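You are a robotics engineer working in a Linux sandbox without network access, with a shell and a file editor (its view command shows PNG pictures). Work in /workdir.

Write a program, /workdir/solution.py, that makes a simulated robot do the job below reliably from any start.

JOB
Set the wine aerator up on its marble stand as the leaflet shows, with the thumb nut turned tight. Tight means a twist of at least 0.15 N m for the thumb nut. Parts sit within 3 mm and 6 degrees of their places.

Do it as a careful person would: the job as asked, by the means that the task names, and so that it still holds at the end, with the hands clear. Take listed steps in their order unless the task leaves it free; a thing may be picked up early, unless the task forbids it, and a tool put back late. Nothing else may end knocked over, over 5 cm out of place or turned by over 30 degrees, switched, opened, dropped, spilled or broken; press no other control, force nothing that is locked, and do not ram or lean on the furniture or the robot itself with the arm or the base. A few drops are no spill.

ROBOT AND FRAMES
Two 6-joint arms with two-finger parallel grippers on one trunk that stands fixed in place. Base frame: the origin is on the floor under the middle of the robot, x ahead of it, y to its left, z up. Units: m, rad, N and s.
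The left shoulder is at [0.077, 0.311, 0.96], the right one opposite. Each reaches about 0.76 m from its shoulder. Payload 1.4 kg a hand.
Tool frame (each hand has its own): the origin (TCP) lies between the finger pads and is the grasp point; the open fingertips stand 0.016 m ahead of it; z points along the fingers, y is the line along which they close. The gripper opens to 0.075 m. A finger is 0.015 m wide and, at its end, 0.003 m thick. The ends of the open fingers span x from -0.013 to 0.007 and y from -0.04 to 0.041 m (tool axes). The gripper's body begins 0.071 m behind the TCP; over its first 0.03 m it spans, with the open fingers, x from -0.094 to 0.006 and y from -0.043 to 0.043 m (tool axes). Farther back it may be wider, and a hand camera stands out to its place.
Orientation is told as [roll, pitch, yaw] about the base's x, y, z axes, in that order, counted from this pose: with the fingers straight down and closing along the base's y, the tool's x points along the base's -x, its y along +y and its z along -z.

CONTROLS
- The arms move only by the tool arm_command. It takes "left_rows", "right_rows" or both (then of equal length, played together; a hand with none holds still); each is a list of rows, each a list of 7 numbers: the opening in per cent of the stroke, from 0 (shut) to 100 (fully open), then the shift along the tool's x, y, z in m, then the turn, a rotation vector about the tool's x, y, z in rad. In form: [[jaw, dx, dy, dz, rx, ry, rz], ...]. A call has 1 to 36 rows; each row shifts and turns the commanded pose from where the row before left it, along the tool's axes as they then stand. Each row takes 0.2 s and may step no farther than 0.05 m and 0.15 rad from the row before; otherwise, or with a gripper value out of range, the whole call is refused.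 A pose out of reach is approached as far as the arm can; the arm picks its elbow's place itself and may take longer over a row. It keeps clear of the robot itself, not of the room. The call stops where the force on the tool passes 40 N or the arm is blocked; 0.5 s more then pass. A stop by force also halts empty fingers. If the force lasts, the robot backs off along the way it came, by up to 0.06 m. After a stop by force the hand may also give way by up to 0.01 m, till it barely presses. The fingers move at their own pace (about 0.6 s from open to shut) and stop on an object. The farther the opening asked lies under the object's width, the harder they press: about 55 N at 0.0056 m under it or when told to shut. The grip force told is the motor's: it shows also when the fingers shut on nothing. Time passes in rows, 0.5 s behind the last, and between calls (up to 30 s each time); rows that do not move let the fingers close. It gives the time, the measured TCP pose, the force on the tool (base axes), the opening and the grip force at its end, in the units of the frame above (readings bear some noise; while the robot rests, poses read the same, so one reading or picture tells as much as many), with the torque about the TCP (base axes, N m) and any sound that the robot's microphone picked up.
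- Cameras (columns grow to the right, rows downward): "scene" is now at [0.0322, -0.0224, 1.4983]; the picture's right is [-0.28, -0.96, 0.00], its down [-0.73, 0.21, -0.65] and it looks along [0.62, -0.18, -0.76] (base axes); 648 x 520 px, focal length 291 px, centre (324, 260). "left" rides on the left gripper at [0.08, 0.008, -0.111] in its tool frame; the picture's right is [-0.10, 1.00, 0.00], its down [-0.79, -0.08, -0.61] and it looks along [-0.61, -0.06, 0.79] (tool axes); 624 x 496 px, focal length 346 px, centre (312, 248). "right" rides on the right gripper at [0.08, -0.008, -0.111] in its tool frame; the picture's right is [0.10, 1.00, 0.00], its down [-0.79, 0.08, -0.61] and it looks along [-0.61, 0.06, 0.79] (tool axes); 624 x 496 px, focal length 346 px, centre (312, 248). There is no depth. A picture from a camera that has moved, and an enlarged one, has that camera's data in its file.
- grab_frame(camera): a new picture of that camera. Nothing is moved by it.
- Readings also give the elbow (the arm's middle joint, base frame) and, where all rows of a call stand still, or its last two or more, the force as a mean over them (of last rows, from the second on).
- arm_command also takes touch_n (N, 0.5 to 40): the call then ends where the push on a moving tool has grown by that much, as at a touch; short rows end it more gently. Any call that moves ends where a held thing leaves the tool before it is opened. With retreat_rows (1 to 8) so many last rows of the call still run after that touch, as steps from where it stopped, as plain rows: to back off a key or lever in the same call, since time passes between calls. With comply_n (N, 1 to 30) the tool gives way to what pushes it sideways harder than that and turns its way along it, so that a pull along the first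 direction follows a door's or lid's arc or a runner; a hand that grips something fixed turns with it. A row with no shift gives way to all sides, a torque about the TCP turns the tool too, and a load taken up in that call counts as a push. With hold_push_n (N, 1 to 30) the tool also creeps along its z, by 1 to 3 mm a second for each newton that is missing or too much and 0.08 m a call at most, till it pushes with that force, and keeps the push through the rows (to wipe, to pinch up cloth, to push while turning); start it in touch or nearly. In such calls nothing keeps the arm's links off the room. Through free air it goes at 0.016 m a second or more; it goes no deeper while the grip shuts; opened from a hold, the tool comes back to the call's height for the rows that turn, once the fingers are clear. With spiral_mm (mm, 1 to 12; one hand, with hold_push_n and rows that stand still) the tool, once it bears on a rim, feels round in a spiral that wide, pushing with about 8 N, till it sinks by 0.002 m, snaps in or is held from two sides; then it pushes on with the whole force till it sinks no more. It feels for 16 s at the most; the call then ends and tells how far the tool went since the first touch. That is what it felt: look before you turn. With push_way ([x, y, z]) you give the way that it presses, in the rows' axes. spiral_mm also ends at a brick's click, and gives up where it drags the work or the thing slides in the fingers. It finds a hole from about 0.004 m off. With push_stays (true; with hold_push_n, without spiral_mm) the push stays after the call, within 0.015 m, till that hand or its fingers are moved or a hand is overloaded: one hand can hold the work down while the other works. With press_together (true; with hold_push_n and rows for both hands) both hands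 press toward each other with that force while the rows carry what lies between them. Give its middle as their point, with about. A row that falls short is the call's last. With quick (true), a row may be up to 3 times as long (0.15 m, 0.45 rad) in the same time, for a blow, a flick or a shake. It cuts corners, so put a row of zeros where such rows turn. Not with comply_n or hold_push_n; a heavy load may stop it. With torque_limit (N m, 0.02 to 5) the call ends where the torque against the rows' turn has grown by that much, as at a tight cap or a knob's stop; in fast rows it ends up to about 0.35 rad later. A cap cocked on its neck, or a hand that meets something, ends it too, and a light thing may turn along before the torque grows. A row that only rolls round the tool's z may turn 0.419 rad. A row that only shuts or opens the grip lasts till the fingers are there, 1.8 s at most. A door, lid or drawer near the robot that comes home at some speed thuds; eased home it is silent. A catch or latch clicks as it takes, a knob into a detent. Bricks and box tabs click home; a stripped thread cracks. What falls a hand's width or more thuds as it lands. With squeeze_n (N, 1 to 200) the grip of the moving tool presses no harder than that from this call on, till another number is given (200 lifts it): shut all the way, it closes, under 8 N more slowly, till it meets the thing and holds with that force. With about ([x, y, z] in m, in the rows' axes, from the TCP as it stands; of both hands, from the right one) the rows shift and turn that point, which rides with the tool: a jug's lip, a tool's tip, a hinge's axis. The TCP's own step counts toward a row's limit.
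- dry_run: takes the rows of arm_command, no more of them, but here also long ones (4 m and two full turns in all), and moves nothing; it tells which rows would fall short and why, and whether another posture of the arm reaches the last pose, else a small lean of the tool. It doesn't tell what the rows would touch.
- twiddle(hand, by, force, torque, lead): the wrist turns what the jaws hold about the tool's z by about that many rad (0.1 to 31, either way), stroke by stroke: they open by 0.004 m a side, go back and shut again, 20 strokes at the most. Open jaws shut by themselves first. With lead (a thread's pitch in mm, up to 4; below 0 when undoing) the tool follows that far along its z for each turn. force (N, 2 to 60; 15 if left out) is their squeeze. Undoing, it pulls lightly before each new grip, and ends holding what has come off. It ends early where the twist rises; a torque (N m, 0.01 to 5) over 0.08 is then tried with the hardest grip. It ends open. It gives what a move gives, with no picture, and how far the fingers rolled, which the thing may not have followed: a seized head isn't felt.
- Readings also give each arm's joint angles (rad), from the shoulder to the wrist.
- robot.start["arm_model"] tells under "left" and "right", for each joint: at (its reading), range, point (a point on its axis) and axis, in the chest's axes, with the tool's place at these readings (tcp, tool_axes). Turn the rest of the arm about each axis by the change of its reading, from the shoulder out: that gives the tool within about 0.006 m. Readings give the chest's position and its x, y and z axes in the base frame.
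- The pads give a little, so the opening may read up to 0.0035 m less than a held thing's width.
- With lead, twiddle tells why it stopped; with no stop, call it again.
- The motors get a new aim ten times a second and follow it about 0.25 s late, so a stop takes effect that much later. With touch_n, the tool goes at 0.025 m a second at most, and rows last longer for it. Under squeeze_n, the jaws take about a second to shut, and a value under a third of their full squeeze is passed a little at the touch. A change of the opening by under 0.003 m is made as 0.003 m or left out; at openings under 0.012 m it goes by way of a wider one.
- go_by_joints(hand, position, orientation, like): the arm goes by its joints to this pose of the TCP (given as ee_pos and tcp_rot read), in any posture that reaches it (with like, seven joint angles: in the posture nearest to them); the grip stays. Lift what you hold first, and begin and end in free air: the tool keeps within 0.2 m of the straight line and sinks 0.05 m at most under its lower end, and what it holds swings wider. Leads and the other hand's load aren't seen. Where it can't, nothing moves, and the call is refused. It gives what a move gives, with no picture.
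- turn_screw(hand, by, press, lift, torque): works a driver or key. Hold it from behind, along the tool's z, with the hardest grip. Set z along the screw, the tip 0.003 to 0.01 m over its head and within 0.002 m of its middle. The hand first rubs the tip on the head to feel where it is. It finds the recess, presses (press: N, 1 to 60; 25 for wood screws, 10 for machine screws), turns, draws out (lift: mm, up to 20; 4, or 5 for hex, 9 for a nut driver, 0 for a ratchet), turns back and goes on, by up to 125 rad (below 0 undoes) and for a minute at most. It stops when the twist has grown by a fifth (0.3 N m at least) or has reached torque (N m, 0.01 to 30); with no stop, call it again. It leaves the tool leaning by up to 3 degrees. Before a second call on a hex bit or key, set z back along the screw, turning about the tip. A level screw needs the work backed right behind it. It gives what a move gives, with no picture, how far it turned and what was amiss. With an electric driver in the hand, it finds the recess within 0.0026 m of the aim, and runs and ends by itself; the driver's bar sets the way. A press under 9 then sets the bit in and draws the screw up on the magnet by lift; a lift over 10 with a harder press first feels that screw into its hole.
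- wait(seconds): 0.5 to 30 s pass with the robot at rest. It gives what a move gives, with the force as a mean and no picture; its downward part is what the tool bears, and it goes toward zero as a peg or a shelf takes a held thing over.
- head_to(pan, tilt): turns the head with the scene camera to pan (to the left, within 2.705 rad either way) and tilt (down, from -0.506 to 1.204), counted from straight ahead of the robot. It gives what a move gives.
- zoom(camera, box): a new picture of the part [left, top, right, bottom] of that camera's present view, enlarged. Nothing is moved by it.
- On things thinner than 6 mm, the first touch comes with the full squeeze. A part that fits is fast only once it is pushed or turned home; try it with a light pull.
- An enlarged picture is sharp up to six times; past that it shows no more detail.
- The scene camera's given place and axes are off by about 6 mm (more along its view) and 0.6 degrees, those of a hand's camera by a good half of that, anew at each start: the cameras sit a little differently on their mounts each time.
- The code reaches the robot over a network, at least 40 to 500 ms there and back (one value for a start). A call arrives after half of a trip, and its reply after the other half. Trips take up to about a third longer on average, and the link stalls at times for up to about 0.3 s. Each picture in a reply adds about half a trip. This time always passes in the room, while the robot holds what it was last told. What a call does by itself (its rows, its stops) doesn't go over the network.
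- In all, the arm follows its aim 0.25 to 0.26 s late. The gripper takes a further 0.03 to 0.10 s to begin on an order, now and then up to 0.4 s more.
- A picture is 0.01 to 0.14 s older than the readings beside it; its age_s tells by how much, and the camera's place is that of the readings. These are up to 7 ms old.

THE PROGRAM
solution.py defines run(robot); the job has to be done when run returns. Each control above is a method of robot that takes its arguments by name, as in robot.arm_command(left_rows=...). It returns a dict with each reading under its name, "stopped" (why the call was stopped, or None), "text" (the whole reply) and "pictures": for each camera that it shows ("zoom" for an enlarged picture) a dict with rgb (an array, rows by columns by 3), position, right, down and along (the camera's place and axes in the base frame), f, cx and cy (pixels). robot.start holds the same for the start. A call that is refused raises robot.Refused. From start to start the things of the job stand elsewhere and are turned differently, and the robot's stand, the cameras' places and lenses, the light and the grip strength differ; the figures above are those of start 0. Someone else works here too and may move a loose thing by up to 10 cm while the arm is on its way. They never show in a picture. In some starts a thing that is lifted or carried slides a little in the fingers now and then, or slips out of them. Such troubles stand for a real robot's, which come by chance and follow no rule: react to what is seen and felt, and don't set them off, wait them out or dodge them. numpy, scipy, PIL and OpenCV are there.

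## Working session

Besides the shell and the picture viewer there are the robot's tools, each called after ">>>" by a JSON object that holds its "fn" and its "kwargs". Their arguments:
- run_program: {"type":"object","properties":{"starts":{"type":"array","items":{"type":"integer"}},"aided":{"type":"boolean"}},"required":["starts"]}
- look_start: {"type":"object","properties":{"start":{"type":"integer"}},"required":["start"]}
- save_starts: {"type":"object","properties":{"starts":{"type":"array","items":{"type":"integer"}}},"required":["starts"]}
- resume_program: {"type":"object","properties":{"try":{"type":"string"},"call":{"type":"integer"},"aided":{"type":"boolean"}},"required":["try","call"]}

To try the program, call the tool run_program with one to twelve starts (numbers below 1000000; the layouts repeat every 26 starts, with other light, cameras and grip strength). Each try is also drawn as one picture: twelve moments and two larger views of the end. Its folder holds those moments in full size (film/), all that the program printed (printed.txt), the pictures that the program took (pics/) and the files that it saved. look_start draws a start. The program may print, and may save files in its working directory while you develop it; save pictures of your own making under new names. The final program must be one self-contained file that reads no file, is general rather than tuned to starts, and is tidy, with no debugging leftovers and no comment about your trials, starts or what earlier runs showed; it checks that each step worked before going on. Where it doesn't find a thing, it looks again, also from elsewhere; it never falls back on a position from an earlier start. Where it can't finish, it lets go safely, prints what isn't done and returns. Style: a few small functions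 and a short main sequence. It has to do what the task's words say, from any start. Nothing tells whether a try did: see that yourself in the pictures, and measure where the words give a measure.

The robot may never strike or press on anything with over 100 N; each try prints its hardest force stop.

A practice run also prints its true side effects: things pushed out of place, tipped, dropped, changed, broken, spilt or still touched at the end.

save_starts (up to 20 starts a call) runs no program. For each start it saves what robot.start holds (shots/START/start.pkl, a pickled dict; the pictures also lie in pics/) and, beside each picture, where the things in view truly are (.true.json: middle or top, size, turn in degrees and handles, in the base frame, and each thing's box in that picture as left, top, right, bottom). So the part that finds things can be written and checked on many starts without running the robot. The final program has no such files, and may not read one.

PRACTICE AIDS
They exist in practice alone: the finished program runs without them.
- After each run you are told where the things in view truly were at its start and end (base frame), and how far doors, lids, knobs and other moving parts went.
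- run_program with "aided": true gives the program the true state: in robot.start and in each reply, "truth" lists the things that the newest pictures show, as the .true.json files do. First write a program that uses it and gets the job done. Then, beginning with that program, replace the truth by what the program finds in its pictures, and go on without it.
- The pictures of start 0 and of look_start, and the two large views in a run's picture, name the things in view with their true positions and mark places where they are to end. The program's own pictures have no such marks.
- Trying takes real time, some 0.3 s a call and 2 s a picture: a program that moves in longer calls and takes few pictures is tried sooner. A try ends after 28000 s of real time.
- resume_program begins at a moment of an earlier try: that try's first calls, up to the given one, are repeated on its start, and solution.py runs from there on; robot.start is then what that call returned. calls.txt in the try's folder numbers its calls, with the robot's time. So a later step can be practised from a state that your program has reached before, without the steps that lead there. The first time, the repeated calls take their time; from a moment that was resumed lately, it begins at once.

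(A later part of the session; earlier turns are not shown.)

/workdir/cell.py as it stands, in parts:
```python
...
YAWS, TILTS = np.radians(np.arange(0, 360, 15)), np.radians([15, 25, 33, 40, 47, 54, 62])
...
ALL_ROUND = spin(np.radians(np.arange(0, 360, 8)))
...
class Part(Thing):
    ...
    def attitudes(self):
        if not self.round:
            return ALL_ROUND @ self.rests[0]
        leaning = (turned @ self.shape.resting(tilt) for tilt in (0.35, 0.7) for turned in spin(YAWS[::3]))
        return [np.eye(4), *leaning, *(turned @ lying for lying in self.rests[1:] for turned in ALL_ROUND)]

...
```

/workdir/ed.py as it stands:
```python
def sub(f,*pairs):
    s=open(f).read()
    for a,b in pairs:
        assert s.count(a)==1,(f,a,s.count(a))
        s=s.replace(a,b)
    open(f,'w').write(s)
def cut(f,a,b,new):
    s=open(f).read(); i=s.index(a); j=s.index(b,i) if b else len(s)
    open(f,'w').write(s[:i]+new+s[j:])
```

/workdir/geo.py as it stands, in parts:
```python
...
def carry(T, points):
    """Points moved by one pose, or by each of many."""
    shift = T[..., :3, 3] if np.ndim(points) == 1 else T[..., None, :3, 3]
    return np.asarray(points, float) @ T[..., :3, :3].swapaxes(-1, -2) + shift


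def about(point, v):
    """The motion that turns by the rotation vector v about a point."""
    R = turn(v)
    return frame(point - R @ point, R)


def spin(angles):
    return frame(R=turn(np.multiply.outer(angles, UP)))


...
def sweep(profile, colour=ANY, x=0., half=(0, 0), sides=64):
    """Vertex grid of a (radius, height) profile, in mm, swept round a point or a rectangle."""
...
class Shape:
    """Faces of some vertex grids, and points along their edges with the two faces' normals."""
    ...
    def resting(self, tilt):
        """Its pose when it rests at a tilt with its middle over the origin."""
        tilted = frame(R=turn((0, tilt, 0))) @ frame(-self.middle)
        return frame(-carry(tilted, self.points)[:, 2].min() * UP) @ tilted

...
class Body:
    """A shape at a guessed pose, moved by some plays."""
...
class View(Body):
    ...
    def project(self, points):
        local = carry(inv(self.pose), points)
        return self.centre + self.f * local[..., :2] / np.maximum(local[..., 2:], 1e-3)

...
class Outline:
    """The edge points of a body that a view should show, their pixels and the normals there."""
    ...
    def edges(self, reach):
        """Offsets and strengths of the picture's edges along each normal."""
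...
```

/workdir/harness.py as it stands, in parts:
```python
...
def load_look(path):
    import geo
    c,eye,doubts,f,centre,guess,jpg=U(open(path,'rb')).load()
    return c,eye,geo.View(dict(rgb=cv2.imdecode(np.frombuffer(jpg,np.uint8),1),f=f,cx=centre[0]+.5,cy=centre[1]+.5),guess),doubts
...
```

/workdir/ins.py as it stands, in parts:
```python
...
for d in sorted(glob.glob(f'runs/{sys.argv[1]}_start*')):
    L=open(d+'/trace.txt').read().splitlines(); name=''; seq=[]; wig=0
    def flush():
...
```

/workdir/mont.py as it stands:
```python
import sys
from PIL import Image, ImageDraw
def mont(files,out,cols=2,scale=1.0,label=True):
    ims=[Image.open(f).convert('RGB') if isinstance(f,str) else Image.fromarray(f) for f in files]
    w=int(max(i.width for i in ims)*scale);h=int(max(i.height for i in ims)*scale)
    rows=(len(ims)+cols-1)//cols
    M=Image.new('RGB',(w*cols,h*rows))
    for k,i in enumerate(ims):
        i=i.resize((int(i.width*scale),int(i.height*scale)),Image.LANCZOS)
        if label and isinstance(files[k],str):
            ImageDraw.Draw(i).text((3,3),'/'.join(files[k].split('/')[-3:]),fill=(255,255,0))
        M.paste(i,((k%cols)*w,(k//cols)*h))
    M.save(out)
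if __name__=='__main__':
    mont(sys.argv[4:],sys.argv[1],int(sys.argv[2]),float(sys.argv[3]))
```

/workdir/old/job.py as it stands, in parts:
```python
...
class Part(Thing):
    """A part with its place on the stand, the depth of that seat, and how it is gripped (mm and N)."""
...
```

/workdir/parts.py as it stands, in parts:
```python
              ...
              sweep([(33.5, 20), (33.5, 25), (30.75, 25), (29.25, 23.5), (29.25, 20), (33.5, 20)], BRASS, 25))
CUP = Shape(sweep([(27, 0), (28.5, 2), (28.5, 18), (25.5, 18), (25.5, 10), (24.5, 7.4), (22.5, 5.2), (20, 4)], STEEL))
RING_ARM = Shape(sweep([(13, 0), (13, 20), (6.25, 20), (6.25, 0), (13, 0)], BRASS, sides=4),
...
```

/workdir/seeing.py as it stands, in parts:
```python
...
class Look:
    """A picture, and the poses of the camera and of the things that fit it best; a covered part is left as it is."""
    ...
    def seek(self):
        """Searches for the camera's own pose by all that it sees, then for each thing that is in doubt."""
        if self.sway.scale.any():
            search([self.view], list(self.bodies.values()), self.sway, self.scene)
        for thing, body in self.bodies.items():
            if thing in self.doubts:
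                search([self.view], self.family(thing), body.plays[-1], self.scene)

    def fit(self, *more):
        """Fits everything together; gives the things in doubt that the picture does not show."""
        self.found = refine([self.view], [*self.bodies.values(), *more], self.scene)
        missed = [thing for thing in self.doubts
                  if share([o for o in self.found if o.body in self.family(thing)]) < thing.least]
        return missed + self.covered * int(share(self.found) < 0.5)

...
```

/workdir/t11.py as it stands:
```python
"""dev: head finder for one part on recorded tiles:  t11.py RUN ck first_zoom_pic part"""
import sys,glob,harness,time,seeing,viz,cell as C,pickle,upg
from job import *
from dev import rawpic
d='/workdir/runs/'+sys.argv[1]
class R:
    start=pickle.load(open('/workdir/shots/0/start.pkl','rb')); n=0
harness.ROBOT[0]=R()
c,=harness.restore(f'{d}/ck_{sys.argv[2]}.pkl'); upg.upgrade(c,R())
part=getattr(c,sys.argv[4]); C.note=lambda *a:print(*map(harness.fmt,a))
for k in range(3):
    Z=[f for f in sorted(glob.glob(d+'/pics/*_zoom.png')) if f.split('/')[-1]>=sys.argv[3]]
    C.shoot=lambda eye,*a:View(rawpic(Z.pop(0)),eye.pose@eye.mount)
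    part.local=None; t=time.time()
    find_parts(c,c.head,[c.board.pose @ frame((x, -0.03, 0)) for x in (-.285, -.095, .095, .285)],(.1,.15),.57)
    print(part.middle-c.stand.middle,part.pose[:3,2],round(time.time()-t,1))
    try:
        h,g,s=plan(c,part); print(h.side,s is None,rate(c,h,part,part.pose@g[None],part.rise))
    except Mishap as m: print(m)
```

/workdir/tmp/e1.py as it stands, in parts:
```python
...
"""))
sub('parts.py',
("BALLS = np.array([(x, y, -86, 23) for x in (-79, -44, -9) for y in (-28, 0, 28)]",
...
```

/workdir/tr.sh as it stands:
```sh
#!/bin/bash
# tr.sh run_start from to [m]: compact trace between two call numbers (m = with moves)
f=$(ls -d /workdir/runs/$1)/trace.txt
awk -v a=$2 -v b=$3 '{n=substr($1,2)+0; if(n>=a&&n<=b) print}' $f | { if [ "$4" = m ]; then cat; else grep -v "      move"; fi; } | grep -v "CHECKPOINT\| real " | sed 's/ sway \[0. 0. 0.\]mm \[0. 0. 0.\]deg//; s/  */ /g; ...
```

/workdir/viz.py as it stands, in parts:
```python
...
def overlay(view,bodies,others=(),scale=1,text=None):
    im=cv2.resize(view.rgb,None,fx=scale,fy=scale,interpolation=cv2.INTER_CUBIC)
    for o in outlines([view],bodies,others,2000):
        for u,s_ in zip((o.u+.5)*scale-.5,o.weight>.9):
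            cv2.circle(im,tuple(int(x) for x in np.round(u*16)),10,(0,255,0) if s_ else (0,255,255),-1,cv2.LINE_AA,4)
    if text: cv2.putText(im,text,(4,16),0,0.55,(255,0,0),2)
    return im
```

```bash
cd /workdir && ./tr.sh 040_start92 0 200 m | cut -c1-150; cat tmp/t6.txt
```

```text
[43] plan drip cup left inf (0,0) False
[43] way 0.06472 [0.0947 0.143] 1
[44] move right 11 d [-237.2 49.6 142.3]mm [-26.5 -14.7 -64.4]deg F [-7.2 0.4 -2.6] T [-0.07 0.04 -0.08] gap 0.0148 
[45] fit right x2.8 cup0.61 sway [0.1 2.9 -0.9]mm [0.4 0.1 0.2]deg 
[46] study drip cup 0.6148 p[545. -35.3 787.8] yaw-135.6 tilt41.1
[47] fit right x3.0 cup0.68 sway [0.2 0.1 0.]mm [0. 0. 0.]deg 
[47] plan drip cup right 3.341 (8,2) False
[47] way -0.001902 [0.146 0.0367] 1
[48] move right 14 d [39. 92.4 130.]mm [18.8 -34.8 79.6]deg F [1.4 0.6 -0.4] T [-0.06 0.09 0.11] gap 0.0749 
[49] fit right x1.6 cup0.85 sway [2.7 -0.3 1.5]mm [-0. 0.1 -0.]deg 
[50] study drip cup 0.7396 p[544.8 -35.3 788.] yaw-135.5 tilt41.2
[51] fit right x2.9 cup0.84 sway [0. 0. -0.1]mm [-0. -0. 0.]deg 
[52] move right 2 d [0.3 -1.5 12.9]mm [0.6 -0.7 0.3]deg F [-2.8 -1.3 4.6] T [-0.07 0.08 0.07] gap 0.0749 
[53] move right 1 d [1.6 -1.2 -1.]mm [0.2 0. -0.4]deg F [0.9 0.3 3.] T [-0.05 0.03 0.05] gap 0.0749 
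[54] fit right x3.0 cup0.83 sway [0. 0.4 0.3]mm [0. -0.1 0.1]deg 
[55] move right 3 d [1.3 -0.3 29.2]mm [0. -0.1 -0.1]deg F [-3.8 -2.4 2.7] T [-0.01 -0.02 -0.02] gap 0.0749 
[56] move right 1 d [1.8 -2. -1.3]mm [0.1 0.6 -0.1]deg F [1.2 -0.2 2.4] T [-0.07 0.06 0.07] gap 0.0749 
[57] fit right x2.9 cup0.86 sway [-0.4 0.6 0.]mm [0. -0. 0.1]deg 
[58] move right 3 d [-1.4 0.1 13.4]mm [-0.3 -0.3 0.1]deg F [-4.6 -2.3 3.2] T [0.03 -0.06 -0.09] gap 0.0749 
[59] move right 1 d [3. -0.2 -0.8]mm [-0. 0.1 -0.4]deg F [-1.5 -1.2 4.4] T [-0.03 0.09 -0.01] gap 0.0749 
[60] move right 1 d [0. 0. 0.]mm [0. 0. 0.]deg F [-2.6 -1.7 3.4] T [-0.08 0.09 0.03] gap 0.0546 
[60] gripped 0.0546
[61] TRUE drip cup [0.532, -0.042, 0.793] -> [0.531, -0.043, 0.817] yaw -80 tilt 41
[61] move right 3 d [-20.7 17.9 -11.]mm [0. -0. -0.]deg F [4. 2.1 -4.4] T [0.06 -0.02 0.04] gap 0.0546 
[62] fit right x2.4 cup0.88 sway [-0.2 -0.6 -1.]mm [-0.1 0.1 -0.]deg 
[62] way 0 [0.0219 0.0037] 61
[63] TRUE drip cup [0.531, -0.043, 0.817] -> [0.591, -0.01, 0.842] yaw -43 tilt 1
[63] move right 16 d [-67.7 107. 101.2]mm [-20.2 19.1 -61.2]deg F [-10.5 -6.1 -1.] T [0.05 -0.06 -0.07] gap 0.0546 
[64] fit right x1.5 stand0.77 cup0.90 sway [-1.7 -1.5 1.]mm [-0.4 0. -0.1]deg 
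[64] left [1. -4.8 -44.]mm [0.6 0.1 -0.]deg
[65] TRUE drip cup [0.591, -0.01, 0.842] -> [0.591, -0.018, 0.806] yaw -43 tilt 0
[65] move right 6 d [23.2 -4.2 26.4]mm [-0.4 -0.1 0.3]deg F [2.9 2.1 0.9] T [-0.03 0.07 -0.04] gap 0.0546 
[66] fit right x2.9 stand0.58 cup0.81 sway [-0.7 0.2 -1.4]mm [-0.1 0.1 -0.1]deg 
[66] left [2.1 2.7 -7.4]mm [0.4 -0.5 0.]deg
[67] move right 1 d [-3.3 1.4 0.2]mm [-0.1 -0.7 0.1]deg F [7.6 4.3 -1.6] T [-0.04 0.02 -0.07] gap 0.0546 
[68] fit right x2.7 stand0.60 cup0.84 sway [0.3 -0.2 0.2]mm [-0. -0. -0.]deg 
[68] left [-0.7 0.2 -8.2]mm [-0.1 -0.1 -0.]deg
[69] TRUE drip cup [0.593, -0.016, 0.806] -> [0.593, -0.016, 0.802] yaw -42 tilt 0
[69] move right 3 d [5.5 0.8 6.]mm [0.1 -0.1 -0.1]deg F [1.3 0.7 1.1] T [-0.05 0.04 -0.08] gap 0.0546 
[70] fit right x3.0 stand0.60 cup0.83 sway [-0.2 0.1 0.2]mm [0. -0. 0.]deg 
[70] left [-0.6 0.4 -2.9]mm [-0.1 0. 0.]deg
[71] TRUE drip cup [0.593, -0.015, 0.802] -> [0.593, -0.015, 0.798] yaw -43 tilt 0
[71] move right 15 d [0.8 0.3 0.7]mm [-0. -0. 0.]deg F [5.6 3.3 1.3] T [-0.13 0.05 0.] gap 0.0546 
[72] fit right x3.0 stand0.60 cup0.91 sway [0.1 -0.4 -0.2]mm [-0. 0. -0.]deg 
[72] left [-0.7 -0.4 1.]mm [-0.1 -0.3 -0.]deg
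[73] move right 1 d [0. 0. 0.]mm [0. 0. 0.]deg F [-5.8 -2.9 0.9] T [0.04 0.01 0.] gap 0.0745 
[74] move right 5 d [-4.5 -2.2 -54.7]mm [0. 0. -0.]deg F [8.2 4.4 0.1] T [0.02 0.05 -0.04] gap 0.0745 
[75] fit right x3.0 stand0.63 cup0.83 sway [-0.4 0.3 -0.9]mm [-0. 0.1 -0.]deg 
[75] seat drip cup [0.7 0.3 -1.]mm [-0.2 0.2 -0.]deg
035_start14 s0.91 b0.86 cup 0.88 1mm t0/0|rin 0.87 1mm t1/0|nut 0.82 1mm t2/0|aer 0.88 2mm t1/0|sie 0.72 8mm t27/27 24s
035_start19 s0.87 b0.89 cup 0.86 8mm t2/0|rin 0.92 2mm t1/0|nut 0.78 9mm t46/82|aer 0.90 1mm t0/0|sie 0.91 0mm t0/0 24s
035_start45 s0.91 b0.87 cup 0.95 1mm t0/0|rin 0.88 1mm t1/0|nut 0.77 9mm t44/82|aer 0.85 0mm t0/0|sie 0.90 1mm t0/0 23s
035_start7 s0.84 b0.93 cup 0.94 2mm t0/0|rin 0.91 3mm t0/0|nut 0.87 4mm t1/0|aer 0.91 2mm t0/0|sie 0.65 7mm t25/25 23s
multiprocessing.pool.RemoteTraceback: 
"""
Traceback (most recent call last):
  File "/workdir/t6.py", line 17, in one
    d0=c.stand.middle-T[NAMES['stand']]['centre']
                      ~^^^^^^^^^^^^^^^^
KeyError: 'marble aerator stand'
"""

The above exception was the direct cause of the following exception:

Traceback (most recent call last):
  File "/workdir/t6.py", line 24, in <module>
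    for r in Pool(2).imap(one,sorted(sum([glob.glob(f'/workdir/runs/{a}') for a in sys.argv[1:]],[]))): print(r,flush=True)
             ~~~~~~~~~~~~^^^^^^^^^^^^^^^^^^^^^^^^^^^^^^^^^^^^^^^^^^^^^^^^^^^^^^^^^^^^^^^^^^^^^^^^^^^^^
KeyError: 'marble aerator stand'
```

View /workdir/runs/040_start92/film.png

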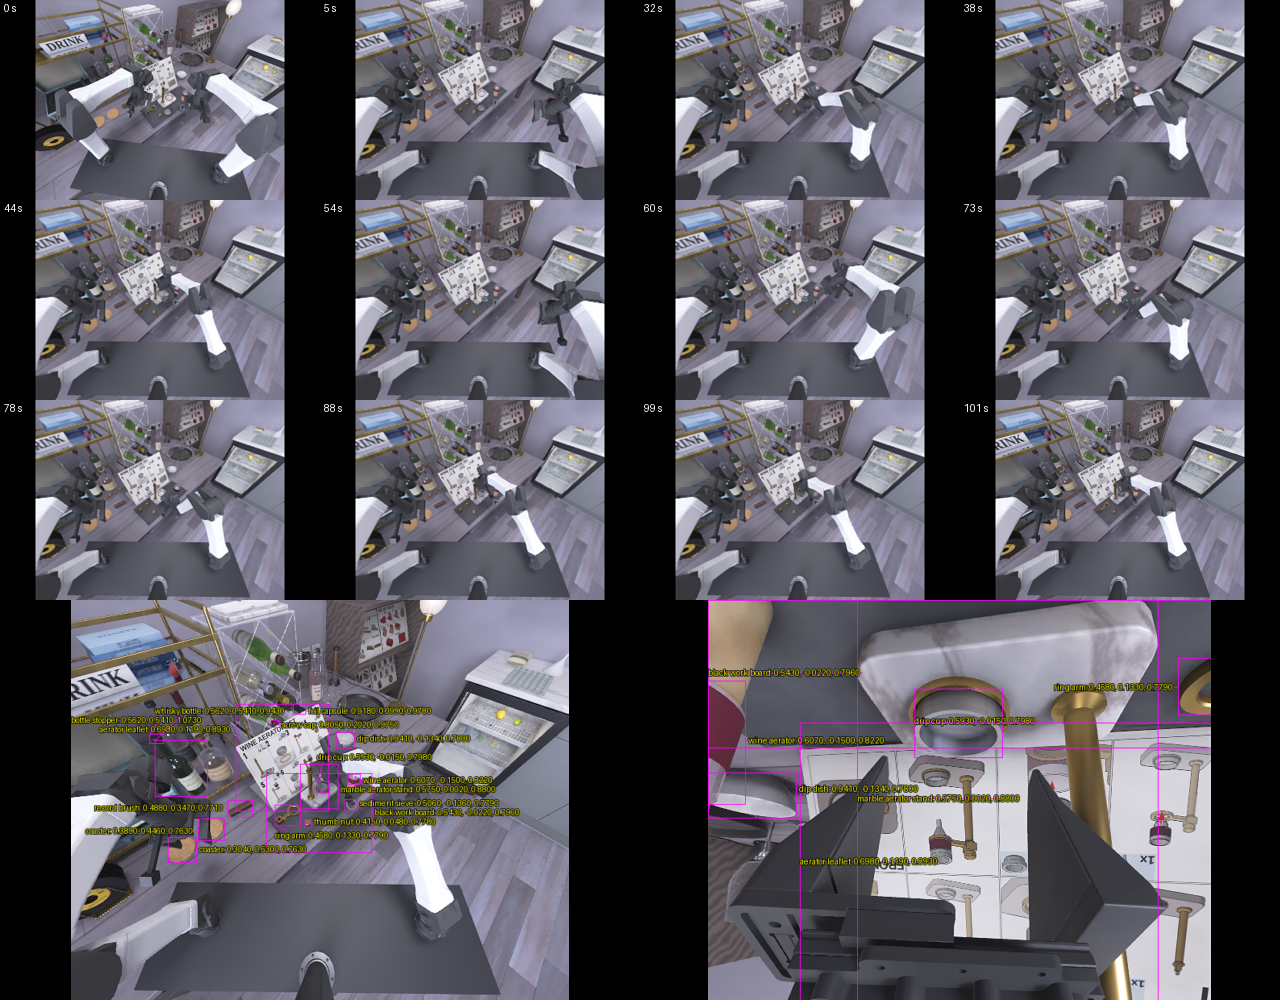

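```bash
cd /workdir && python - <<'E'
from ed import sub
sub('cell.py',("""        leaning = (turned @ self.shape.resting(tilt) for tilt in (0.35, 0.7) for turned in spin(YAWS[::3]))
""","""        tilts = (0.4,) if self.rests[1:] else (0.35, 0.7)
        leaning = (turned @ self.shape.resting(tilt) for tilt in tilts for turned in spin(YAWS[::3]))
"""))
E
cat lay.py; ls shots
```

```text
"""dev: true layouts, from shots"""
import json,glob,pickle
from job import *
NAMES={'stand':'marble aerator stand','cup':'drip cup','ring_arm':'ring arm','nut':'thumb nut','aerator':'wine aerator','sieve':'sediment sieve'}
def truth(n):
    T={}
    for f in glob.glob(f'/workdir/shots/{n}/pics/*.true.json'):
        for t in json.load(open(f))['things']: T[t['name']]=t
    return T
def board_of(T):
    b=T.get('black work board')
    return b and frame([*b['centre'][:2],.769])@spin(np.radians(b['yaw']))
if __name__=='__main__':
    for n in range(26):
        T=truth(n)
        if not T: continue
        B=board_of(T)
        if B is None: B=frame((.468,0,.769))@spin(-np.pi/2)
        y=np.degrees(np.arctan2(B[1,0],B[0,0]))
        print(n,(B[:2,3]*1000).round().astype(int),round(y),*[f"{k[:3]}({','.join(str(int(round(v*1000))) for v in carry(inv(B),T[v]['centre'])[:2])}{','+str(round((T[v]['yaw']-y+180)%360-180)) if k in('stand','ring_arm') else ''}{' t%d'%T[v]['tilt'] if T[v]['tilt']>3 else ''})" for k,v in NAMES.items() if v in T])
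0
1
10
11
12
13
14
15
16
17
18
19
2
20
3
4
5
6
7
8
9
```

>>> {"fn": "save_starts", "kwargs": {"starts": [21,22,23,24,25]}}

```text
shots/21: start.pkl, pics/000_scene.true.json, pics/000_right.true.json, pics/000_left.true.json
shots/22: start.pkl, pics/000_scene.true.json, pics/000_right.true.json, pics/000_left.true.json
shots/23: start.pkl, pics/000_scene.true.json, pics/000_right.true.json, pics/000_left.true.json
shots/24: start.pkl, pics/000_scene.true.json, pics/000_right.true.json, pics/000_left.true.json
shots/25: start.pkl, pics/000_scene.true.json, pics/000_right.true.json, pics/000_left.true.json
```

```bash
cd /workdir && export OPENBLAS_NUM_THREADS=1; python lay.py; python t6.py '039*' '038*' '037*' '035*' 2>&1 | cut -c1-150
```

```text
0 [468   0] -90 sta(5,40,0) cup(-125,-55) rin(-170,50,0) nut(6,-96) aer(202,-51) sie(187,51)
1 [418  50] -90 sta(5,40,0) cup(-125,-55) rin(-170,50,0) nut(-58,-111 t41) aer(133,5) sie(256,-54 t28)
2 [437 -58] -45 sta(5,40,0) cup(-156,50) rin(-249,106,91) nut(-205,-49) aer(-23,-61) sie(240,4)
3 [465 -68] -90 sta(5,40,0) cup(-84,-56) rin(-178,26,-174) nut(-205,-50) aer(158,33) sie(40,-78)
4 [508 -58] -45 sta(5,40,0) cup(-143,-34) rin(-170,50,0) nut(-58,-89) aer(199,-95) sie(59,-95)
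5 [468   0] -90 sta(5,40,0) cup(-74,-69) rin(-170,50,0) nut(-261,90 t15) aer(49,-73) sie(181,62)
6 [437  84] -45 sta(6,40,0) cup(-66,-95) rin(-170,49,0) nut(-182,-46) aer(69,-74) sie(229,-35)
7 [518  50] -90 sta(32,39,4) cup(46,-91) rin(-170,50,0) nut(-205,-50) aer(157,-96) sie(257,-26 t25)
8 [459 -85] -45 sta(4,40,0) cup(-125,-56) rin(-171,49,0) nut(-62,-68) aer(85,-68) sie(240,-76)
9 [464  41] -90 sta(5,40,0) cup(-36,-80) rin(-170,51,0) nut(-173,-10) aer(159,38) sie(260,-5 t21)
10 [418  50] -90 sta(5,40,0) cup(-81,-61) rin(-170,50,0) nut(18,-77) aer(164,47) sie(249,-47)
11 [435  10] -45 sta(5,40,0) cup(134,6) rin(-175,42,163) nut(-206,-49) aer(-42,-88) sie(177,-98)
12 [468   0] -90 sta(5,40,0) cup(-16,-80) rin(-170,50,0) nut(-142,-60) aer(233,65) sie(216,-21)
13 [463  39] -89 sta(6,40,0) cup(-125,-55) rin(-169,50,0) nut(-205,-49) aer(-6,-73) sie(256,18 t26)
14 [543 -22] -45 sta(6,40,0) cup(-75,-62) rin(-170,49,0) nut(-140,-41) aer(136,-45) sie(54,-106 t27)
15 [468   0] -90 sta(9,-17,64) cup(-134,-56) rin(-170,50,0) nut(-205,-50) aer(225,-51) sie(205,40)
16 [468   0] -90 sta(5,40,0) cup(-16,-79) rin(-170,50,0) nut(-218,-10) aer(166,-87) sie(168,42)
17 [418  50] -90 sta(5,40,0) cup(-45,-65) rin(-170,50,0) nut(62,-44) aer(132,10) sie(261,43 t20)
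18 [518  50] -90 sta(-2,-14,-89) cup(-137,-31) rin(-170,50,0) nut(-205,-50) aer(117,33) sie(241,23)
19 [402 119] -45 sta(4,40,0) cup(-125,-56) rin(-180,62,-170) nut(-82,-122 t82) aer(136,45) sie(0,-62)
20 [427  12] -45 sta(4,40,0) cup(-86,-74) rin(-170,50,0) nut(-205,-51) aer(4,-62) sie(231,32)
21 [518  50] -90 sta(5,40,0) cup(-125,-55) rin(-170,50,0) nut(-47,-78) aer(27,-95) sie(260,31 t21)
22 [366  83] -45 sta(-5,29,-171) cup(-16,-81) rin(-170,50,0) nut(-142,-70) aer(216,-80) sie(114,-94)
23 [437  13] -45 sta(5,40,0) cup(-8,-97) rin(-170,49,0) nut(-107,-48) aer(231,-78) sie(141,6)
24 [444  73] -45 sta(-8,29,3) cup(-67,-97) rin(-170,49,0) nut(-172,-19) aer(38,-81) sie(209,-95)
25 [437  13] -45 sta(30,-47,-86) cup(-81,-53) rin(-170,49,0) nut(-204,-50) aer(136,-45) sie(230,-26)
035_start14 s0.91 b0.86 cup 0.88 1mm t0/0|rin 0.87 1mm t1/0|nut 0.82 1mm t2/0|aer 0.88 2mm t1/0|sie 0.72 8mm t27/27 21s
035_start19 s0.87 b0.89 cup 0.86 8mm t2/0|rin 0.92 2mm t1/0|nut 0.77 11mm t85/82|aer 0.90 1mm t0/0|sie 0.91 0mm t0/0 22s
035_start45 s0.91 b0.87 cup 0.95 1mm t0/0|rin 0.88 1mm t0/0|nut 0.77 11mm t84/82|aer 0.84 0mm t0/0|sie 0.90 1mm t0/0 21s
035_start7 s0.84 b0.93 cup 0.94 2mm t0/0|rin 0.91 3mm t0/0|nut 0.87 4mm t1/0|aer 0.91 2mm t0/0|sie 0.65 7mm t25/25 22s
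037_start21 s0.90 b0.94 cup 0.92 1mm t0/0|rin 0.93 1mm t0/0|nut 0.85 0mm t1/0|aer 0.88 0mm t1/0|sie 0.67 9mm t22/21 20s
037_start22 s0.87 b0.76 cup 0.76 16mm t25/0|rin 0.90 1mm t1/0|nut 0.65 3mm t19/0|aer 0.78 1mm t0/0|sie 0.91 1mm t0/0 22s
037_start23 s0.92 b0.85 cup 0.90 1mm t0/0|rin 0.88 2mm t1/0|nut 0.86 1mm t1/0|aer 0.87 1mm t0/0|sie 0.88 0mm t0/0 20s
037_start24 s0.88 b0.87 cup 0.74 16mm t26/0|rin 0.90 1mm t1/0|nut 0.84 1mm t1/0|aer 0.91 1mm t0/0|sie 0.86 1mm t0/0 21s
037_start25 s0.86 b0.94 cup 0.78 9mm t10/0|rin 0.89 0mm t2/0|nut 0.81 2mm t11/0|aer 0.91 2mm t1/0|sie 0.85 1mm t1/0 22s
037_start66 s0.92 b0.90 cup 0.89 10mm t2/0|rin 0.90 1mm t1/0|nut 0.70 1mm t1/0|aer 0.90 2mm t0/0|sie 0.77 8mm t27/27 22s
037_start68 s0.88 b0.96 cup 0.95 2mm t0/0|rin 0.90 2mm t0/0|nut 0.79 3mm t1/0|aer 0.86 3mm t0/0|sie 0.85 3mm t0/0 20s
037_start71 s0.87 b0.88 cup 0.82 9mm t10/0|rin 0.93 1mm t1/0|nut 0.76 11mm t85/82|aer 0.89 0mm t0/0|sie 0.90 0mm t0/0 21s
038_start25 s0.87 b0.93 cup 0.79 16mm t27/0|rin 0.90 0mm t2/0|nut 0.81 3mm t11/0|aer 0.91 2mm t1/0|sie 0.85 1mm t0/0 20s
038_start48 s0.85 b0.75 cup 0.79 9mm t12/0|rin 0.91 1mm t1/0|nut 0.74 3mm t21/0|aer 0.78 1mm t1/0|sie 0.92 1mm t0/0 21s
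038_start50 s0.90 b0.89 cup 0.91 2mm t0/0|rin 0.93 2mm t1/0|nut 0.84 2mm t1/0|aer 0.87 2mm t0/0|sie 0.87 4mm t0/0 20s
038_start66 s0.92 b0.89 cup 0.81 9mm t6/0|rin 0.89 1mm t0/0|nut 0.72 4mm t16/0|aer 0.89 2mm t0/0|sie 0.76 8mm t27/27 21s
038_start73 s0.86 b0.90 cup 0.95 1mm t0/0|rin 0.92 1mm t0/0|nut 0.84 1mm t1/0|aer 0.88 1mm t0/0|sie 0.69 9mm t22/21 22s
038_start92 s0.88 b0.83 cup 0.84 8mm t1/0|rin 0.91 1mm t0/0|nut 0.88 1mm t2/0|aer 0.87 2mm t1/0|sie 0.72 7mm t27/27 22s
038_start93 s0.85 b0.95 cup 0.93 1mm t0/0|rin 0.91 1mm t0/0|nut 0.78 1mm t1/0|aer 0.91 2mm t0/0|sie 0.90 1mm t0/0 22s
038_start96 s0.90 b0.93 cup 0.91 1mm t0/0|rin 0.93 1mm t0/0|nut 0.87 0mm t1/0|aer 0.92 0mm t0/0|sie 0.83 1mm t0/0 21s
039_start40 s0.90 b0.86 cup 0.90 2mm t0/0|rin 0.89 2mm t0/0|nut 0.87 2mm t1/0|aer 0.87 4mm t1/0|sie 0.64 8mm t27/27 21s
039_start42 s0.79 b0.96 cup 0.93 1mm t0/0|rin 0.92 1mm t1/0|nut 0.78 1mm t1/0|aer 0.87 1mm t0/0|sie 0.87 1mm t0/0 22s
039_start44 s0.93 b0.94 cup 0.94 1mm t0/0|rin 0.92 0mm t0/0|nut 0.80 3mm t3/0|aer 0.92 0mm t0/0|sie 0.86 1mm t0/0 21s
039_start47 s0.88 b0.94 cup 0.93 1mm t0/0|rin 0.91 1mm t1/0|nut 0.85 1mm t1/0|aer 0.90 1mm t0/0|sie 0.67 9mm t22/21 22s
039_start51 s0.85 b0.92 cup 0.79 9mm t11/0|rin 0.92 1mm t2/0|nut 0.71 1mm t2/0|aer 0.91 2mm t1/0|sie 0.93 0mm t0/0 22s
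039_start66 s0.92 b0.90 cup 0.90 10mm t2/0|rin 0.89 1mm t0/0|nut 0.71 1mm t2/0|aer 0.89 2mm t0/0|sie 0.76 8mm t27/27 23s
039_start92 s0.88 b0.84 cup 0.84 8mm t1/0|rin 0.90 1mm t0/0|nut 0.88 1mm t2/0|aer 0.87 2mm t1/0|sie 0.72 7mm t27/27 21s
039_start96 s0.89 b0.93 cup 0.91 1mm t0/0|rin 0.93 1mm t0/0|nut 0.87 0mm t1/0|aer 0.92 0mm t0/0|sie 0.83 1mm t0/0 21s
```

```bash
cd /workdir && export OPENBLAS_NUM_THREADS=1; cat > t12.py <<'E'
"""dev: t6 with the old attitudes, or pictures of the finds"""
import sys,t6,cell as C,viz,glob
from job import *
mode=sys.argv[1]
if mode=='old':
    def attitudes(self):
        if not self.round: return ALL_ROUND @ self.rests[0]
        leaning = spin(YAWS[::4]) @ about(self.shape.middle, (0, 0.45, 0))
        return [np.eye(4), *leaning, *(turned @ lying for lying in self.rests[1:] for turned in ALL_ROUND)]
    C.Part.attitudes=attitudes
ims=[]
bf=C.best_fit
def best_fit(thing,found,others,count=7):
    s,p=bf(thing,found,others,count)
    if thing.name=='drip cup' and p is not None: thing.dbg=(found,p,others); ims.append(thing)
    return s,p
C.best_fit=best_fit
out=[]
for a in sys.argv[2:]:
    print(t6.one('/workdir/runs/'+a)[:60])
    found,p,others=ims[-1].dbg
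    v=min({f[1] for f in found},key=lambda v:norm(v.project(p[None,:3,3])[0]-v.size/2))
    u=v.project(p[None,:3,3])[0].astype(int)
    im=np.vstack([np.pad(i,((80,80),(80,80),(0,0)))[u[1]+10:u[1]+150,u[0]+10:u[0]+150] for i in (v.rgb,viz.overlay(v,[Body(CUP,p)],[]))])
    out.append(cv2.resize(im,None,fx=1.5,fy=1.5))
cv2.imwrite(f'tmp/{mode}.png',np.hstack(out)[:,:,::-1])
E
L="037_start22 037_start24 038_start25 035_start19 039_start66 039_start51"; python t12.py old $L > tmp/o.txt & python t12.py new $L; wait; cat tmp/o.txt; python mont.py tmp/a.png 1 1 tmp/old.png tmp/new.png
```

```text
037_start22 s0.87 b0.76 cup 0.76 16mm t25/0|rin 0.90 1mm t1/
037_start24 s0.88 b0.87 cup 0.73 16mm t26/0|rin 0.90 1mm t1/
038_start25 s0.87 b0.93 cup 0.80 9mm t13/0|rin 0.90 0mm t2/0
035_start19 s0.87 b0.89 cup 0.86 8mm t2/0|rin 0.93 2mm t0/0|
039_start66 s0.92 b0.89 cup 0.83 9mm t7/0|rin 0.89 1mm t0/0|
039_start51 s0.85 b0.92 cup 0.79 9mm t10/0|rin 0.91 1mm t1/0
037_start22 s0.87 b0.76 cup 0.70 1mm t15/0|rin 0.90 1mm t1/0
037_start24 s0.88 b0.87 cup 0.73 1mm t11/0|rin 0.90 1mm t1/0
038_start25 s0.87 b0.93 cup 0.74 1mm t10/0|rin 0.90 0mm t2/0
035_start19 s0.87 b0.89 cup 0.89 2mm t1/0|rin 0.93 2mm t0/0|
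039_start66 s0.92 b0.89 cup 0.82 1mm t8/0|rin 0.89 1mm t0/0|
039_start51 s0.85 b0.92 cup 0.87 2mm t1/0|rin 0.92 1mm t1/0|
```

View /workdir/tmp/a.png

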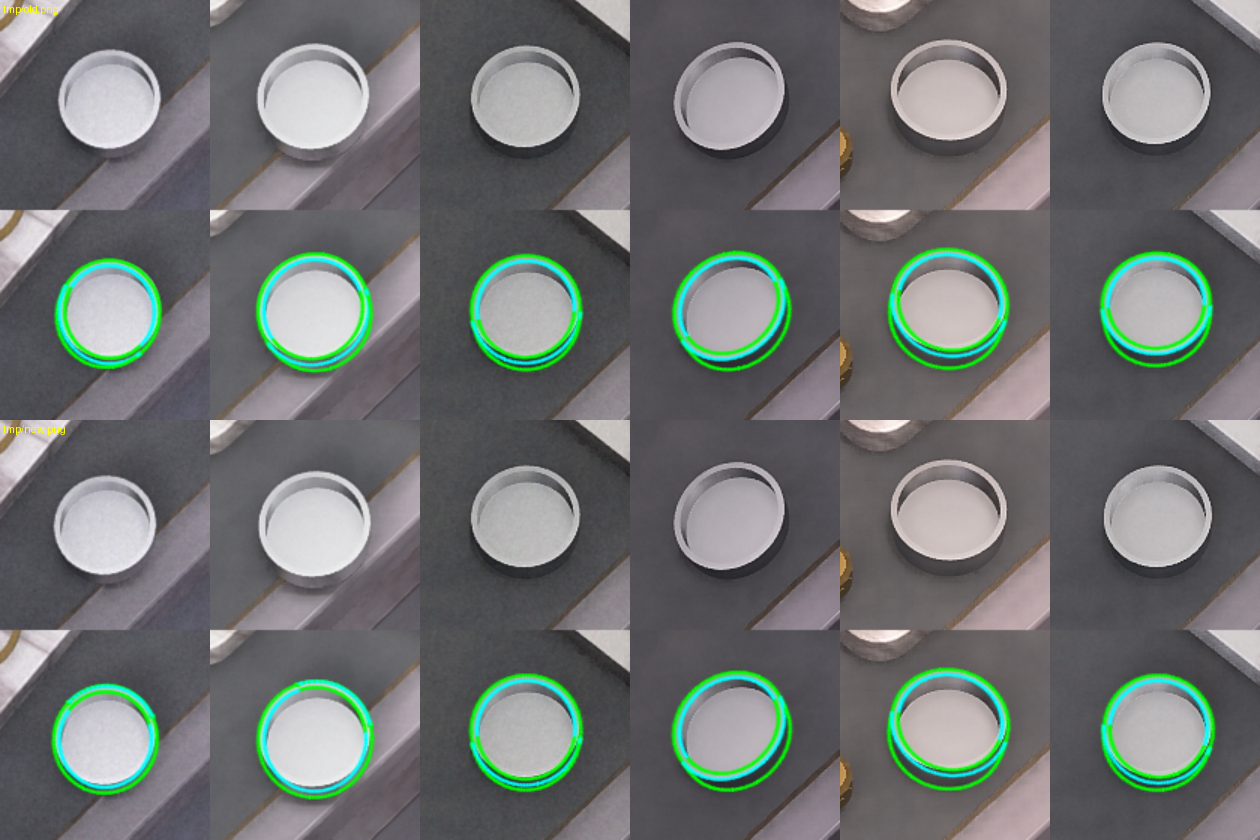

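```bash
cd /workdir && python mont.py tmp/a.png 3 0.66 runs/039_start92/pics/019_zoom.png runs/039_start92/pics/025_zoom.png runs/039_start92/ov/0022.jpg runs/040_start92/ov/0045.jpg runs/040_start92/ov/0051.jpg runs/040_start92/ov/0075.jpg
```

```text
(no output)
```

View /workdir/tmp/a.png

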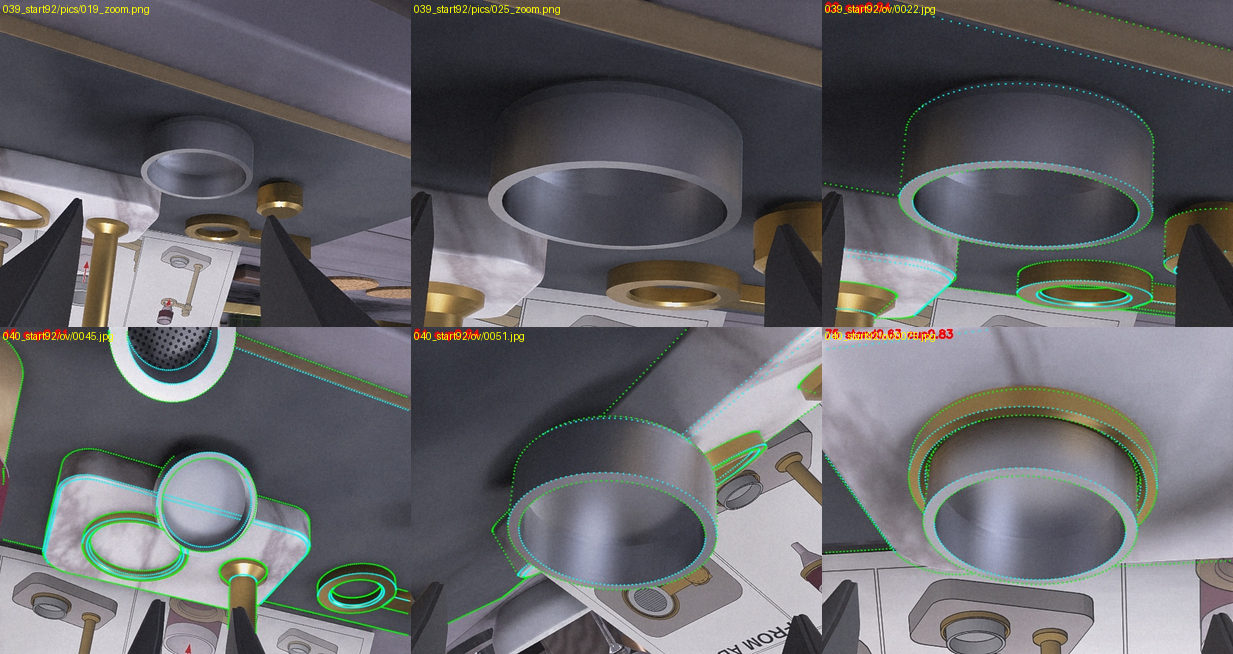

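```bash
cd /workdir && export OPENBLAS_NUM_THREADS=1; cat > t13.py <<'E'
"""dev: height of the crease inside the cup"""
import sys,glob,harness,re
from job import *
rows=[]
for d in sorted(glob.glob('runs/039_*'))+['runs/040_start92']:
    for l in open(d+'/trace.txt'):
        m=re.match(r'\[(\d+) .*fit (\w+) x([\d.]+) (stand[\d.]+ )?cup',l)
        if not m or (m[2]!='scene' and int(m[1])%3): continue
        c,eye,view,doubts=harness.load_look(f'{d}/ov/{int(m[1]):04d}.pkl')
        if m[2]=='scene' and not c.cup.mounted: continue
        doubts={k:np.array(v,float) if np.ndim(v[0])==0 else v for k,v in doubts.items()}
        look=Look(c,eye,view,doubts); look.seek(); look.fit(); P=look.bodies[c.cup].pose
        sc=[]
        for h in np.arange(2,13,.5):
            S=Shape(sweep([(27, 0), (28.5, 2), (28.5, 18), (25.5, 18), (25.5, h), (20, h-.1)], STEEL))
            o=Outline(view,Body(S,P),[b for b in look.scene if b is not look.bodies[c.cup]])
            k=(abs(S.points[o.index,2]-h/1000)<1e-5)&(norm(S.points[o.index,:2],axis=1)>.025)&(norm(S.points[o.index,:2],axis=1)<.026)
            pl,st=o.edges(3); sc.append(((abs(pl[k])<1.2)*np.minimum(3*st[k],1)).max(1).mean() if k.sum()>5 else 0)
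        rows.append((m[2]=='scene',sc))
for head in (0,1): print(head,len([1 for a,s in rows if a==head]),dict(zip(np.arange(2,13,.5).tolist(),np.mean([s for a,s in rows if a==head],0).round(2).tolist())))
E
python t13.py
```

```text
0 25 {2.0: 0.09, 2.5: 0.06, 3.0: 0.08, 3.5: 0.09, 4.0: 0.53, 4.5: 0.05, 5.0: 0.05, 5.5: 0.04, 6.0: 0.04, 6.5: 0.04, 7.0: 0.04, 7.5: 0.04, 8.0: 0.09, 8.5: 0.08, 9.0: 0.06, 9.5: 0.06, 10.0: 0.06, 10.5: 0.05, 11.0: 0.06, 11.5: 0.06, 12.0: 0.06, 12.5: 0.07}
1 9 {2.0: 0.1899999976158142, 2.5: 0.5099999904632568, 3.0: 0.8100000023841858, 3.5: 0.8600000143051147, 4.0: 0.8700000047683716, 4.5: 0.8500000238418579, 5.0: 0.6000000238418579, 5.5: 0.28999999165534973, 6.0: 0.15000000596046448, 6.5: 0.20999999344348907, 7.0: 0.3700000047683716, 7.5: 0.5199999809265137, 8.0: 0.5400000214576721, 8.5: 0.49000000953674316, 9.0: 0.4300000071525574, 9.5: 0.38999998569488525, 10.0: 0.33000001311302185, 10.5: 0.28999999165534973, 11.0: 0.23000000417232513, 11.5: 0.18000000715255737, 12.0: 0.17000000178813934, 12.5: 0.1899999976158142}
```

```bash
cd /workdir && export OPENBLAS_NUM_THREADS=1; python - <<'E'
from ed import sub
sub('parts.py',("(25.5, 18), (25.5, 10), (24.5, 7.4), (22.5, 5.2), (20, 4)]","(25.5, 18), (25.5, 4)]"))
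E
python t11.py 039_start92 43 047 cup | head -3; python t6.py '039*' '038*' '037*' '035*' '030*' 2>&1 | sed 's/_start/_/; s/ s0.* b0...//; s/ [0-9]*s$//' | cut -c1-150
```

```text
found drip cup 0.8165 p[545.1 -35.3 788.3] yaw-135.4 tilt41.4
[-0.0435 -0.0434 -0.0854] [-0.474  -0.4604  0.7506] 3.0
right True [1.7384]
030_13 cup 0.92 2mm t0/0|rin 0.90 2mm t1/0|nut 0.80 3mm t1/0|aer 0.88 1mm t0/0|sie 0.69 8mm t27/26
030_14 cup 0.89 1mm t0/0|rin 0.90 1mm t0/0|nut 0.82 1mm t1/0|aer 0.88 2mm t1/0|sie 0.71 8mm t27/27
030_15 cup 0.94 3mm t0/0|rin 0.92 3mm t0/0|nut 0.87 3mm t1/0|aer 0.91 1mm t0/0|sie 0.90 2mm t0/0
030_16 cup 0.95 1mm t0/0|rin 0.93 1mm t1/0|nut 0.86 1mm t1/0|aer 0.88 1mm t0/0|sie 0.87 1mm t0/0
030_17 cup 0.91 1mm t0/0|rin 0.93 1mm t1/0|nut 0.76 1mm t2/0|aer 0.89 2mm t2/0|sie 0.74 9mm t21/20
030_18 cup 0.87 1mm t0/0|rin 0.91 0mm t0/0|nut 0.85 0mm t1/0|aer 0.88 0mm t0/0|sie 0.80 1mm t0/0
030_19 cup 0.87 8mm t2/0|rin 0.93 2mm t0/0|nut 0.78 11mm t85/82|aer 0.90 1mm t0/0|sie 0.91 0mm t0/0
030_20 cup 0.74 17mm t26/0|rin 0.90 1mm t1/0|nut 0.61 2mm t1/0|aer 0.89 1mm t1/0|sie 0.81 2mm t0/0
035_14 cup 0.88 1mm t0/0|rin 0.89 1mm t0/0|nut 0.82 1mm t2/0|aer 0.88 2mm t1/0|sie 0.72 8mm t27/27
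035_19 cup 0.87 8mm t2/0|rin 0.93 2mm t0/0|nut 0.78 11mm t85/82|aer 0.90 1mm t0/0|sie 0.91 0mm t0/0
035_45 cup 0.95 1mm t0/0|rin 0.88 1mm t0/0|nut 0.77 11mm t84/82|aer 0.84 0mm t0/0|sie 0.90 1mm t0/0
035_7 cup 0.94 2mm t0/0|rin 0.91 3mm t0/0|nut 0.87 4mm t1/0|aer 0.91 2mm t0/0|sie 0.66 7mm t25/25
037_21 cup 0.91 1mm t0/0|rin 0.93 1mm t0/0|nut 0.85 0mm t1/0|aer 0.90 1mm t0/0|sie 0.67 9mm t22/21
037_22 cup 0.75 16mm t25/0|rin 0.90 1mm t1/0|nut 0.66 3mm t19/0|aer 0.78 1mm t0/0|sie 0.91 1mm t0/0
037_23 cup 0.88 1mm t0/0|rin 0.89 2mm t1/0|nut 0.86 1mm t1/0|aer 0.87 1mm t0/0|sie 0.88 0mm t0/0
037_24 cup 0.74 16mm t26/0|rin 0.90 1mm t1/0|nut 0.84 1mm t1/0|aer 0.90 1mm t0/0|sie 0.86 1mm t0/0
037_25 cup 0.78 8mm t10/0|rin 0.90 0mm t2/0|nut 0.80 2mm t11/0|aer 0.91 2mm t1/0|sie 0.85 1mm t1/0
037_66 cup 0.90 10mm t2/0|rin 0.91 1mm t0/0|nut 0.75 4mm t14/0|aer 0.89 2mm t0/0|sie 0.76 8mm t27/27
037_68 cup 0.94 2mm t0/0|rin 0.90 2mm t0/0|nut 0.79 3mm t3/0|aer 0.86 3mm t0/0|sie 0.85 3mm t0/0
037_71 cup 0.81 10mm t25/0|rin 0.92 1mm t1/0|nut 0.76 11mm t85/82|aer 0.88 0mm t0/0|sie 0.90 0mm t0/0
038_25 cup 0.77 17mm t27/0|rin 0.90 0mm t2/0|nut 0.81 3mm t11/0|aer 0.91 2mm t1/0|sie 0.85 1mm t0/0
038_48 cup 0.77 16mm t25/0|rin 0.91 1mm t1/0|nut 0.74 3mm t19/0|aer 0.78 1mm t1/0|sie 0.92 1mm t0/0
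038_50 cup 0.90 2mm t0/0|rin 0.92 2mm t1/0|nut 0.85 2mm t1/0|aer 0.87 2mm t0/0|sie 0.87 4mm t0/0
038_66 cup 0.91 10mm t2/0|rin 0.89 1mm t0/0|nut 0.71 4mm t16/0|aer 0.89 2mm t0/0|sie 0.75 8mm t27/27
038_73 cup 0.94 1mm t0/0|rin 0.91 1mm t0/0|nut 0.84 1mm t1/0|aer 0.88 1mm t0/0|sie 0.69 9mm t22/21
038_92 cup 0.83 10mm t1/0|rin 0.89 1mm t0/0|nut 0.88 1mm t2/0|aer 0.87 2mm t1/0|sie 0.72 8mm t27/27
038_93 cup 0.92 1mm t0/0|rin 0.90 1mm t1/0|nut 0.77 1mm t1/0|aer 0.91 2mm t0/0|sie 0.91 2mm t0/0
038_96 cup 0.89 1mm t0/0|rin 0.92 1mm t0/0|nut 0.88 0mm t1/0|aer 0.92 0mm t0/0|sie 0.83 1mm t0/0
039_40 cup 0.89 2mm t0/0|rin 0.89 2mm t0/0|nut 0.86 2mm t1/0|aer 0.86 4mm t1/0|sie 0.64 8mm t27/27
039_42 cup 0.94 1mm t0/0|rin 0.92 1mm t1/0|nut 0.78 1mm t1/0|aer 0.88 1mm t0/0|sie 0.87 1mm t0/0
039_44 cup 0.94 1mm t0/0|rin 0.91 0mm t0/0|nut 0.80 3mm t3/0|aer 0.92 0mm t0/0|sie 0.86 1mm t0/0
039_47 cup 0.92 1mm t0/0|rin 0.91 1mm t0/0|nut 0.84 1mm t1/0|aer 0.88 1mm t0/0|sie 0.68 9mm t22/21
039_51 cup 0.86 9mm t2/0|rin 0.91 1mm t1/0|nut 0.72 1mm t1/0|aer 0.91 2mm t1/0|sie 0.93 0mm t0/0
039_66 cup 0.90 10mm t2/0|rin 0.89 1mm t0/0|nut 0.70 1mm t2/0|aer 0.89 2mm t0/0|sie 0.76 8mm t27/27
039_92 cup 0.83 10mm t1/0|rin 0.90 1mm t0/0|nut 0.88 1mm t2/0|aer 0.87 2mm t1/0|sie 0.72 7mm t27/27
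039_96 cup 0.89 1mm t0/0|rin 0.93 1mm t0/0|nut 0.87 0mm t1/0|aer 0.92 0mm t0/0|sie 0.83 1mm t0/0
```

```bash
cd /workdir && export OPENBLAS_NUM_THREADS=1; cat > t14.py <<'E'
import sys,t6,cell as C,viz,glob
from job import *
ims=[]; bf=C.best_fit
def best_fit(thing,found,others,count=7):
    if thing.name=='drip cup': ims.append((thing,found,others))
    return bf(thing,found,others,count)
C.best_fit=best_fit
for a in sys.argv[1:]:
    print(t6.one('/workdir/runs/'+a)[:60]); thing,found,others=ims[-1]
    F=sorted(found,key=lambda f:-f[0]); tilt=lambda p:round(np.degrees(np.arccos(min(p[2,2],1))))
    ups=[k for k,f in enumerate(F) if tilt(f[2])==0][:2]
    for k in [*range(5),*ups]:
        s,p=bf(thing,[F[k]],others,1); print('  ',k,round(F[k][0],2),tilt(F[k][2]),(carry(F[k][2],CUP.middle)*1000).round(),'->',round(s,2),tilt(p),(carry(p,CUP.middle)*1000).round())
E
python t14.py 037_start22 039_start66 > tmp/o.txt & python t14.py 038_start25 037_start24; wait; cat tmp/o.txt
```

```text
038_start25 s0.87 b0.93 cup 0.77 9mm t10/0|rin 0.90 0mm t2/0
   0 0.9 0 [340.  40. 779.] -> 0.73 10 [340.  39. 780.]
   1 0.8 20 [338.  38. 788.] -> 0.72 13 [337.  39. 787.]
   2 0.78 40 [334.  38. 794.] -> 0.77 27 [334.  38. 795.]
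   3 0.77 20 [336.  40. 788.] -> 0.7 20 [336.  40. 788.]
   4 0.76 20 [338.  38. 788.] -> 0.77 10 [337.  39. 787.]
   0 0.9 0 [340.  40. 779.] -> 0.73 10 [340.  39. 780.]
   11 0.62 0 [ 506. -296.  779.] -> 0.26 11 [ 506. -294.  779.]
037_start24 s0.88 b0.87 cup 0.74 16mm t25/0|rin 0.90 1mm t1/
   0 0.82 0 [331.  49. 779.] -> 0.71 11 [332.  49. 780.]
   1 0.76 20 [330.  47. 788.] -> 0.63 17 [329.  48. 788.]
   2 0.75 20 [330.  50. 788.] -> 0.65 19 [329.  49. 788.]
   3 0.73 40 [328.  49. 794.] -> 0.75 26 [327.  48. 795.]
   4 0.69 20 [328.  49. 788.] -> 0.68 11 [329.  48. 788.]
   0 0.82 0 [331.  49. 779.] -> 0.71 11 [332.  49. 780.]
   13 0.52 0 [443. -17. 779.] -> 0.21 4 [443. -17. 779.]
037_start22 s0.87 b0.76 cup 0.75 16mm t25/0|rin 0.90 1mm t1/
   0 0.88 0 [295.  37. 779.] -> 0.67 12 [294.  37. 780.]
   1 0.79 20 [291.  37. 788.] -> 0.74 23 [292.  36. 788.]
   2 0.77 40 [288.  34. 794.] -> 0.74 25 [289.  35. 795.]
   3 0.76 20 [291.  37. 788.] -> 0.72 16 [291.  37. 788.]
   4 0.75 20 [284.  37. 788.] -> 0.69 7 [289.  36. 789.]
   0 0.88 0 [295.  37. 779.] -> 0.67 12 [294.  36. 780.]
   13 0.59 0 [ 453. -114.  779.] -> 0.18 4 [ 454. -114.  779.]
039_start66 s0.92 b0.90 cup 0.90 10mm t2/0|rin 0.89 1mm t0/0
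   0 0.89 0 [442. -13. 779.] -> 0.77 7 [440. -13. 779.]
   1 0.8 20 [435. -13. 788.] -> 0.78 6 [436. -13. 787.]
   2 0.78 20 [434. -12. 788.] -> 0.78 6 [435. -13. 788.]
   3 0.77 40 [434. -12. 794.] -> 0.76 34 [433. -13. 794.]
   4 0.76 20 [430. -12. 788.] -> 0.9 2 [435. -13. 788.]
   0 0.89 0 [442. -13. 779.] -> 0.77 7 [440. -13. 779.]
   16 0.54 0 [ 493. -137.  779.] -> 0.45 11 [ 496. -138.  780.]
```

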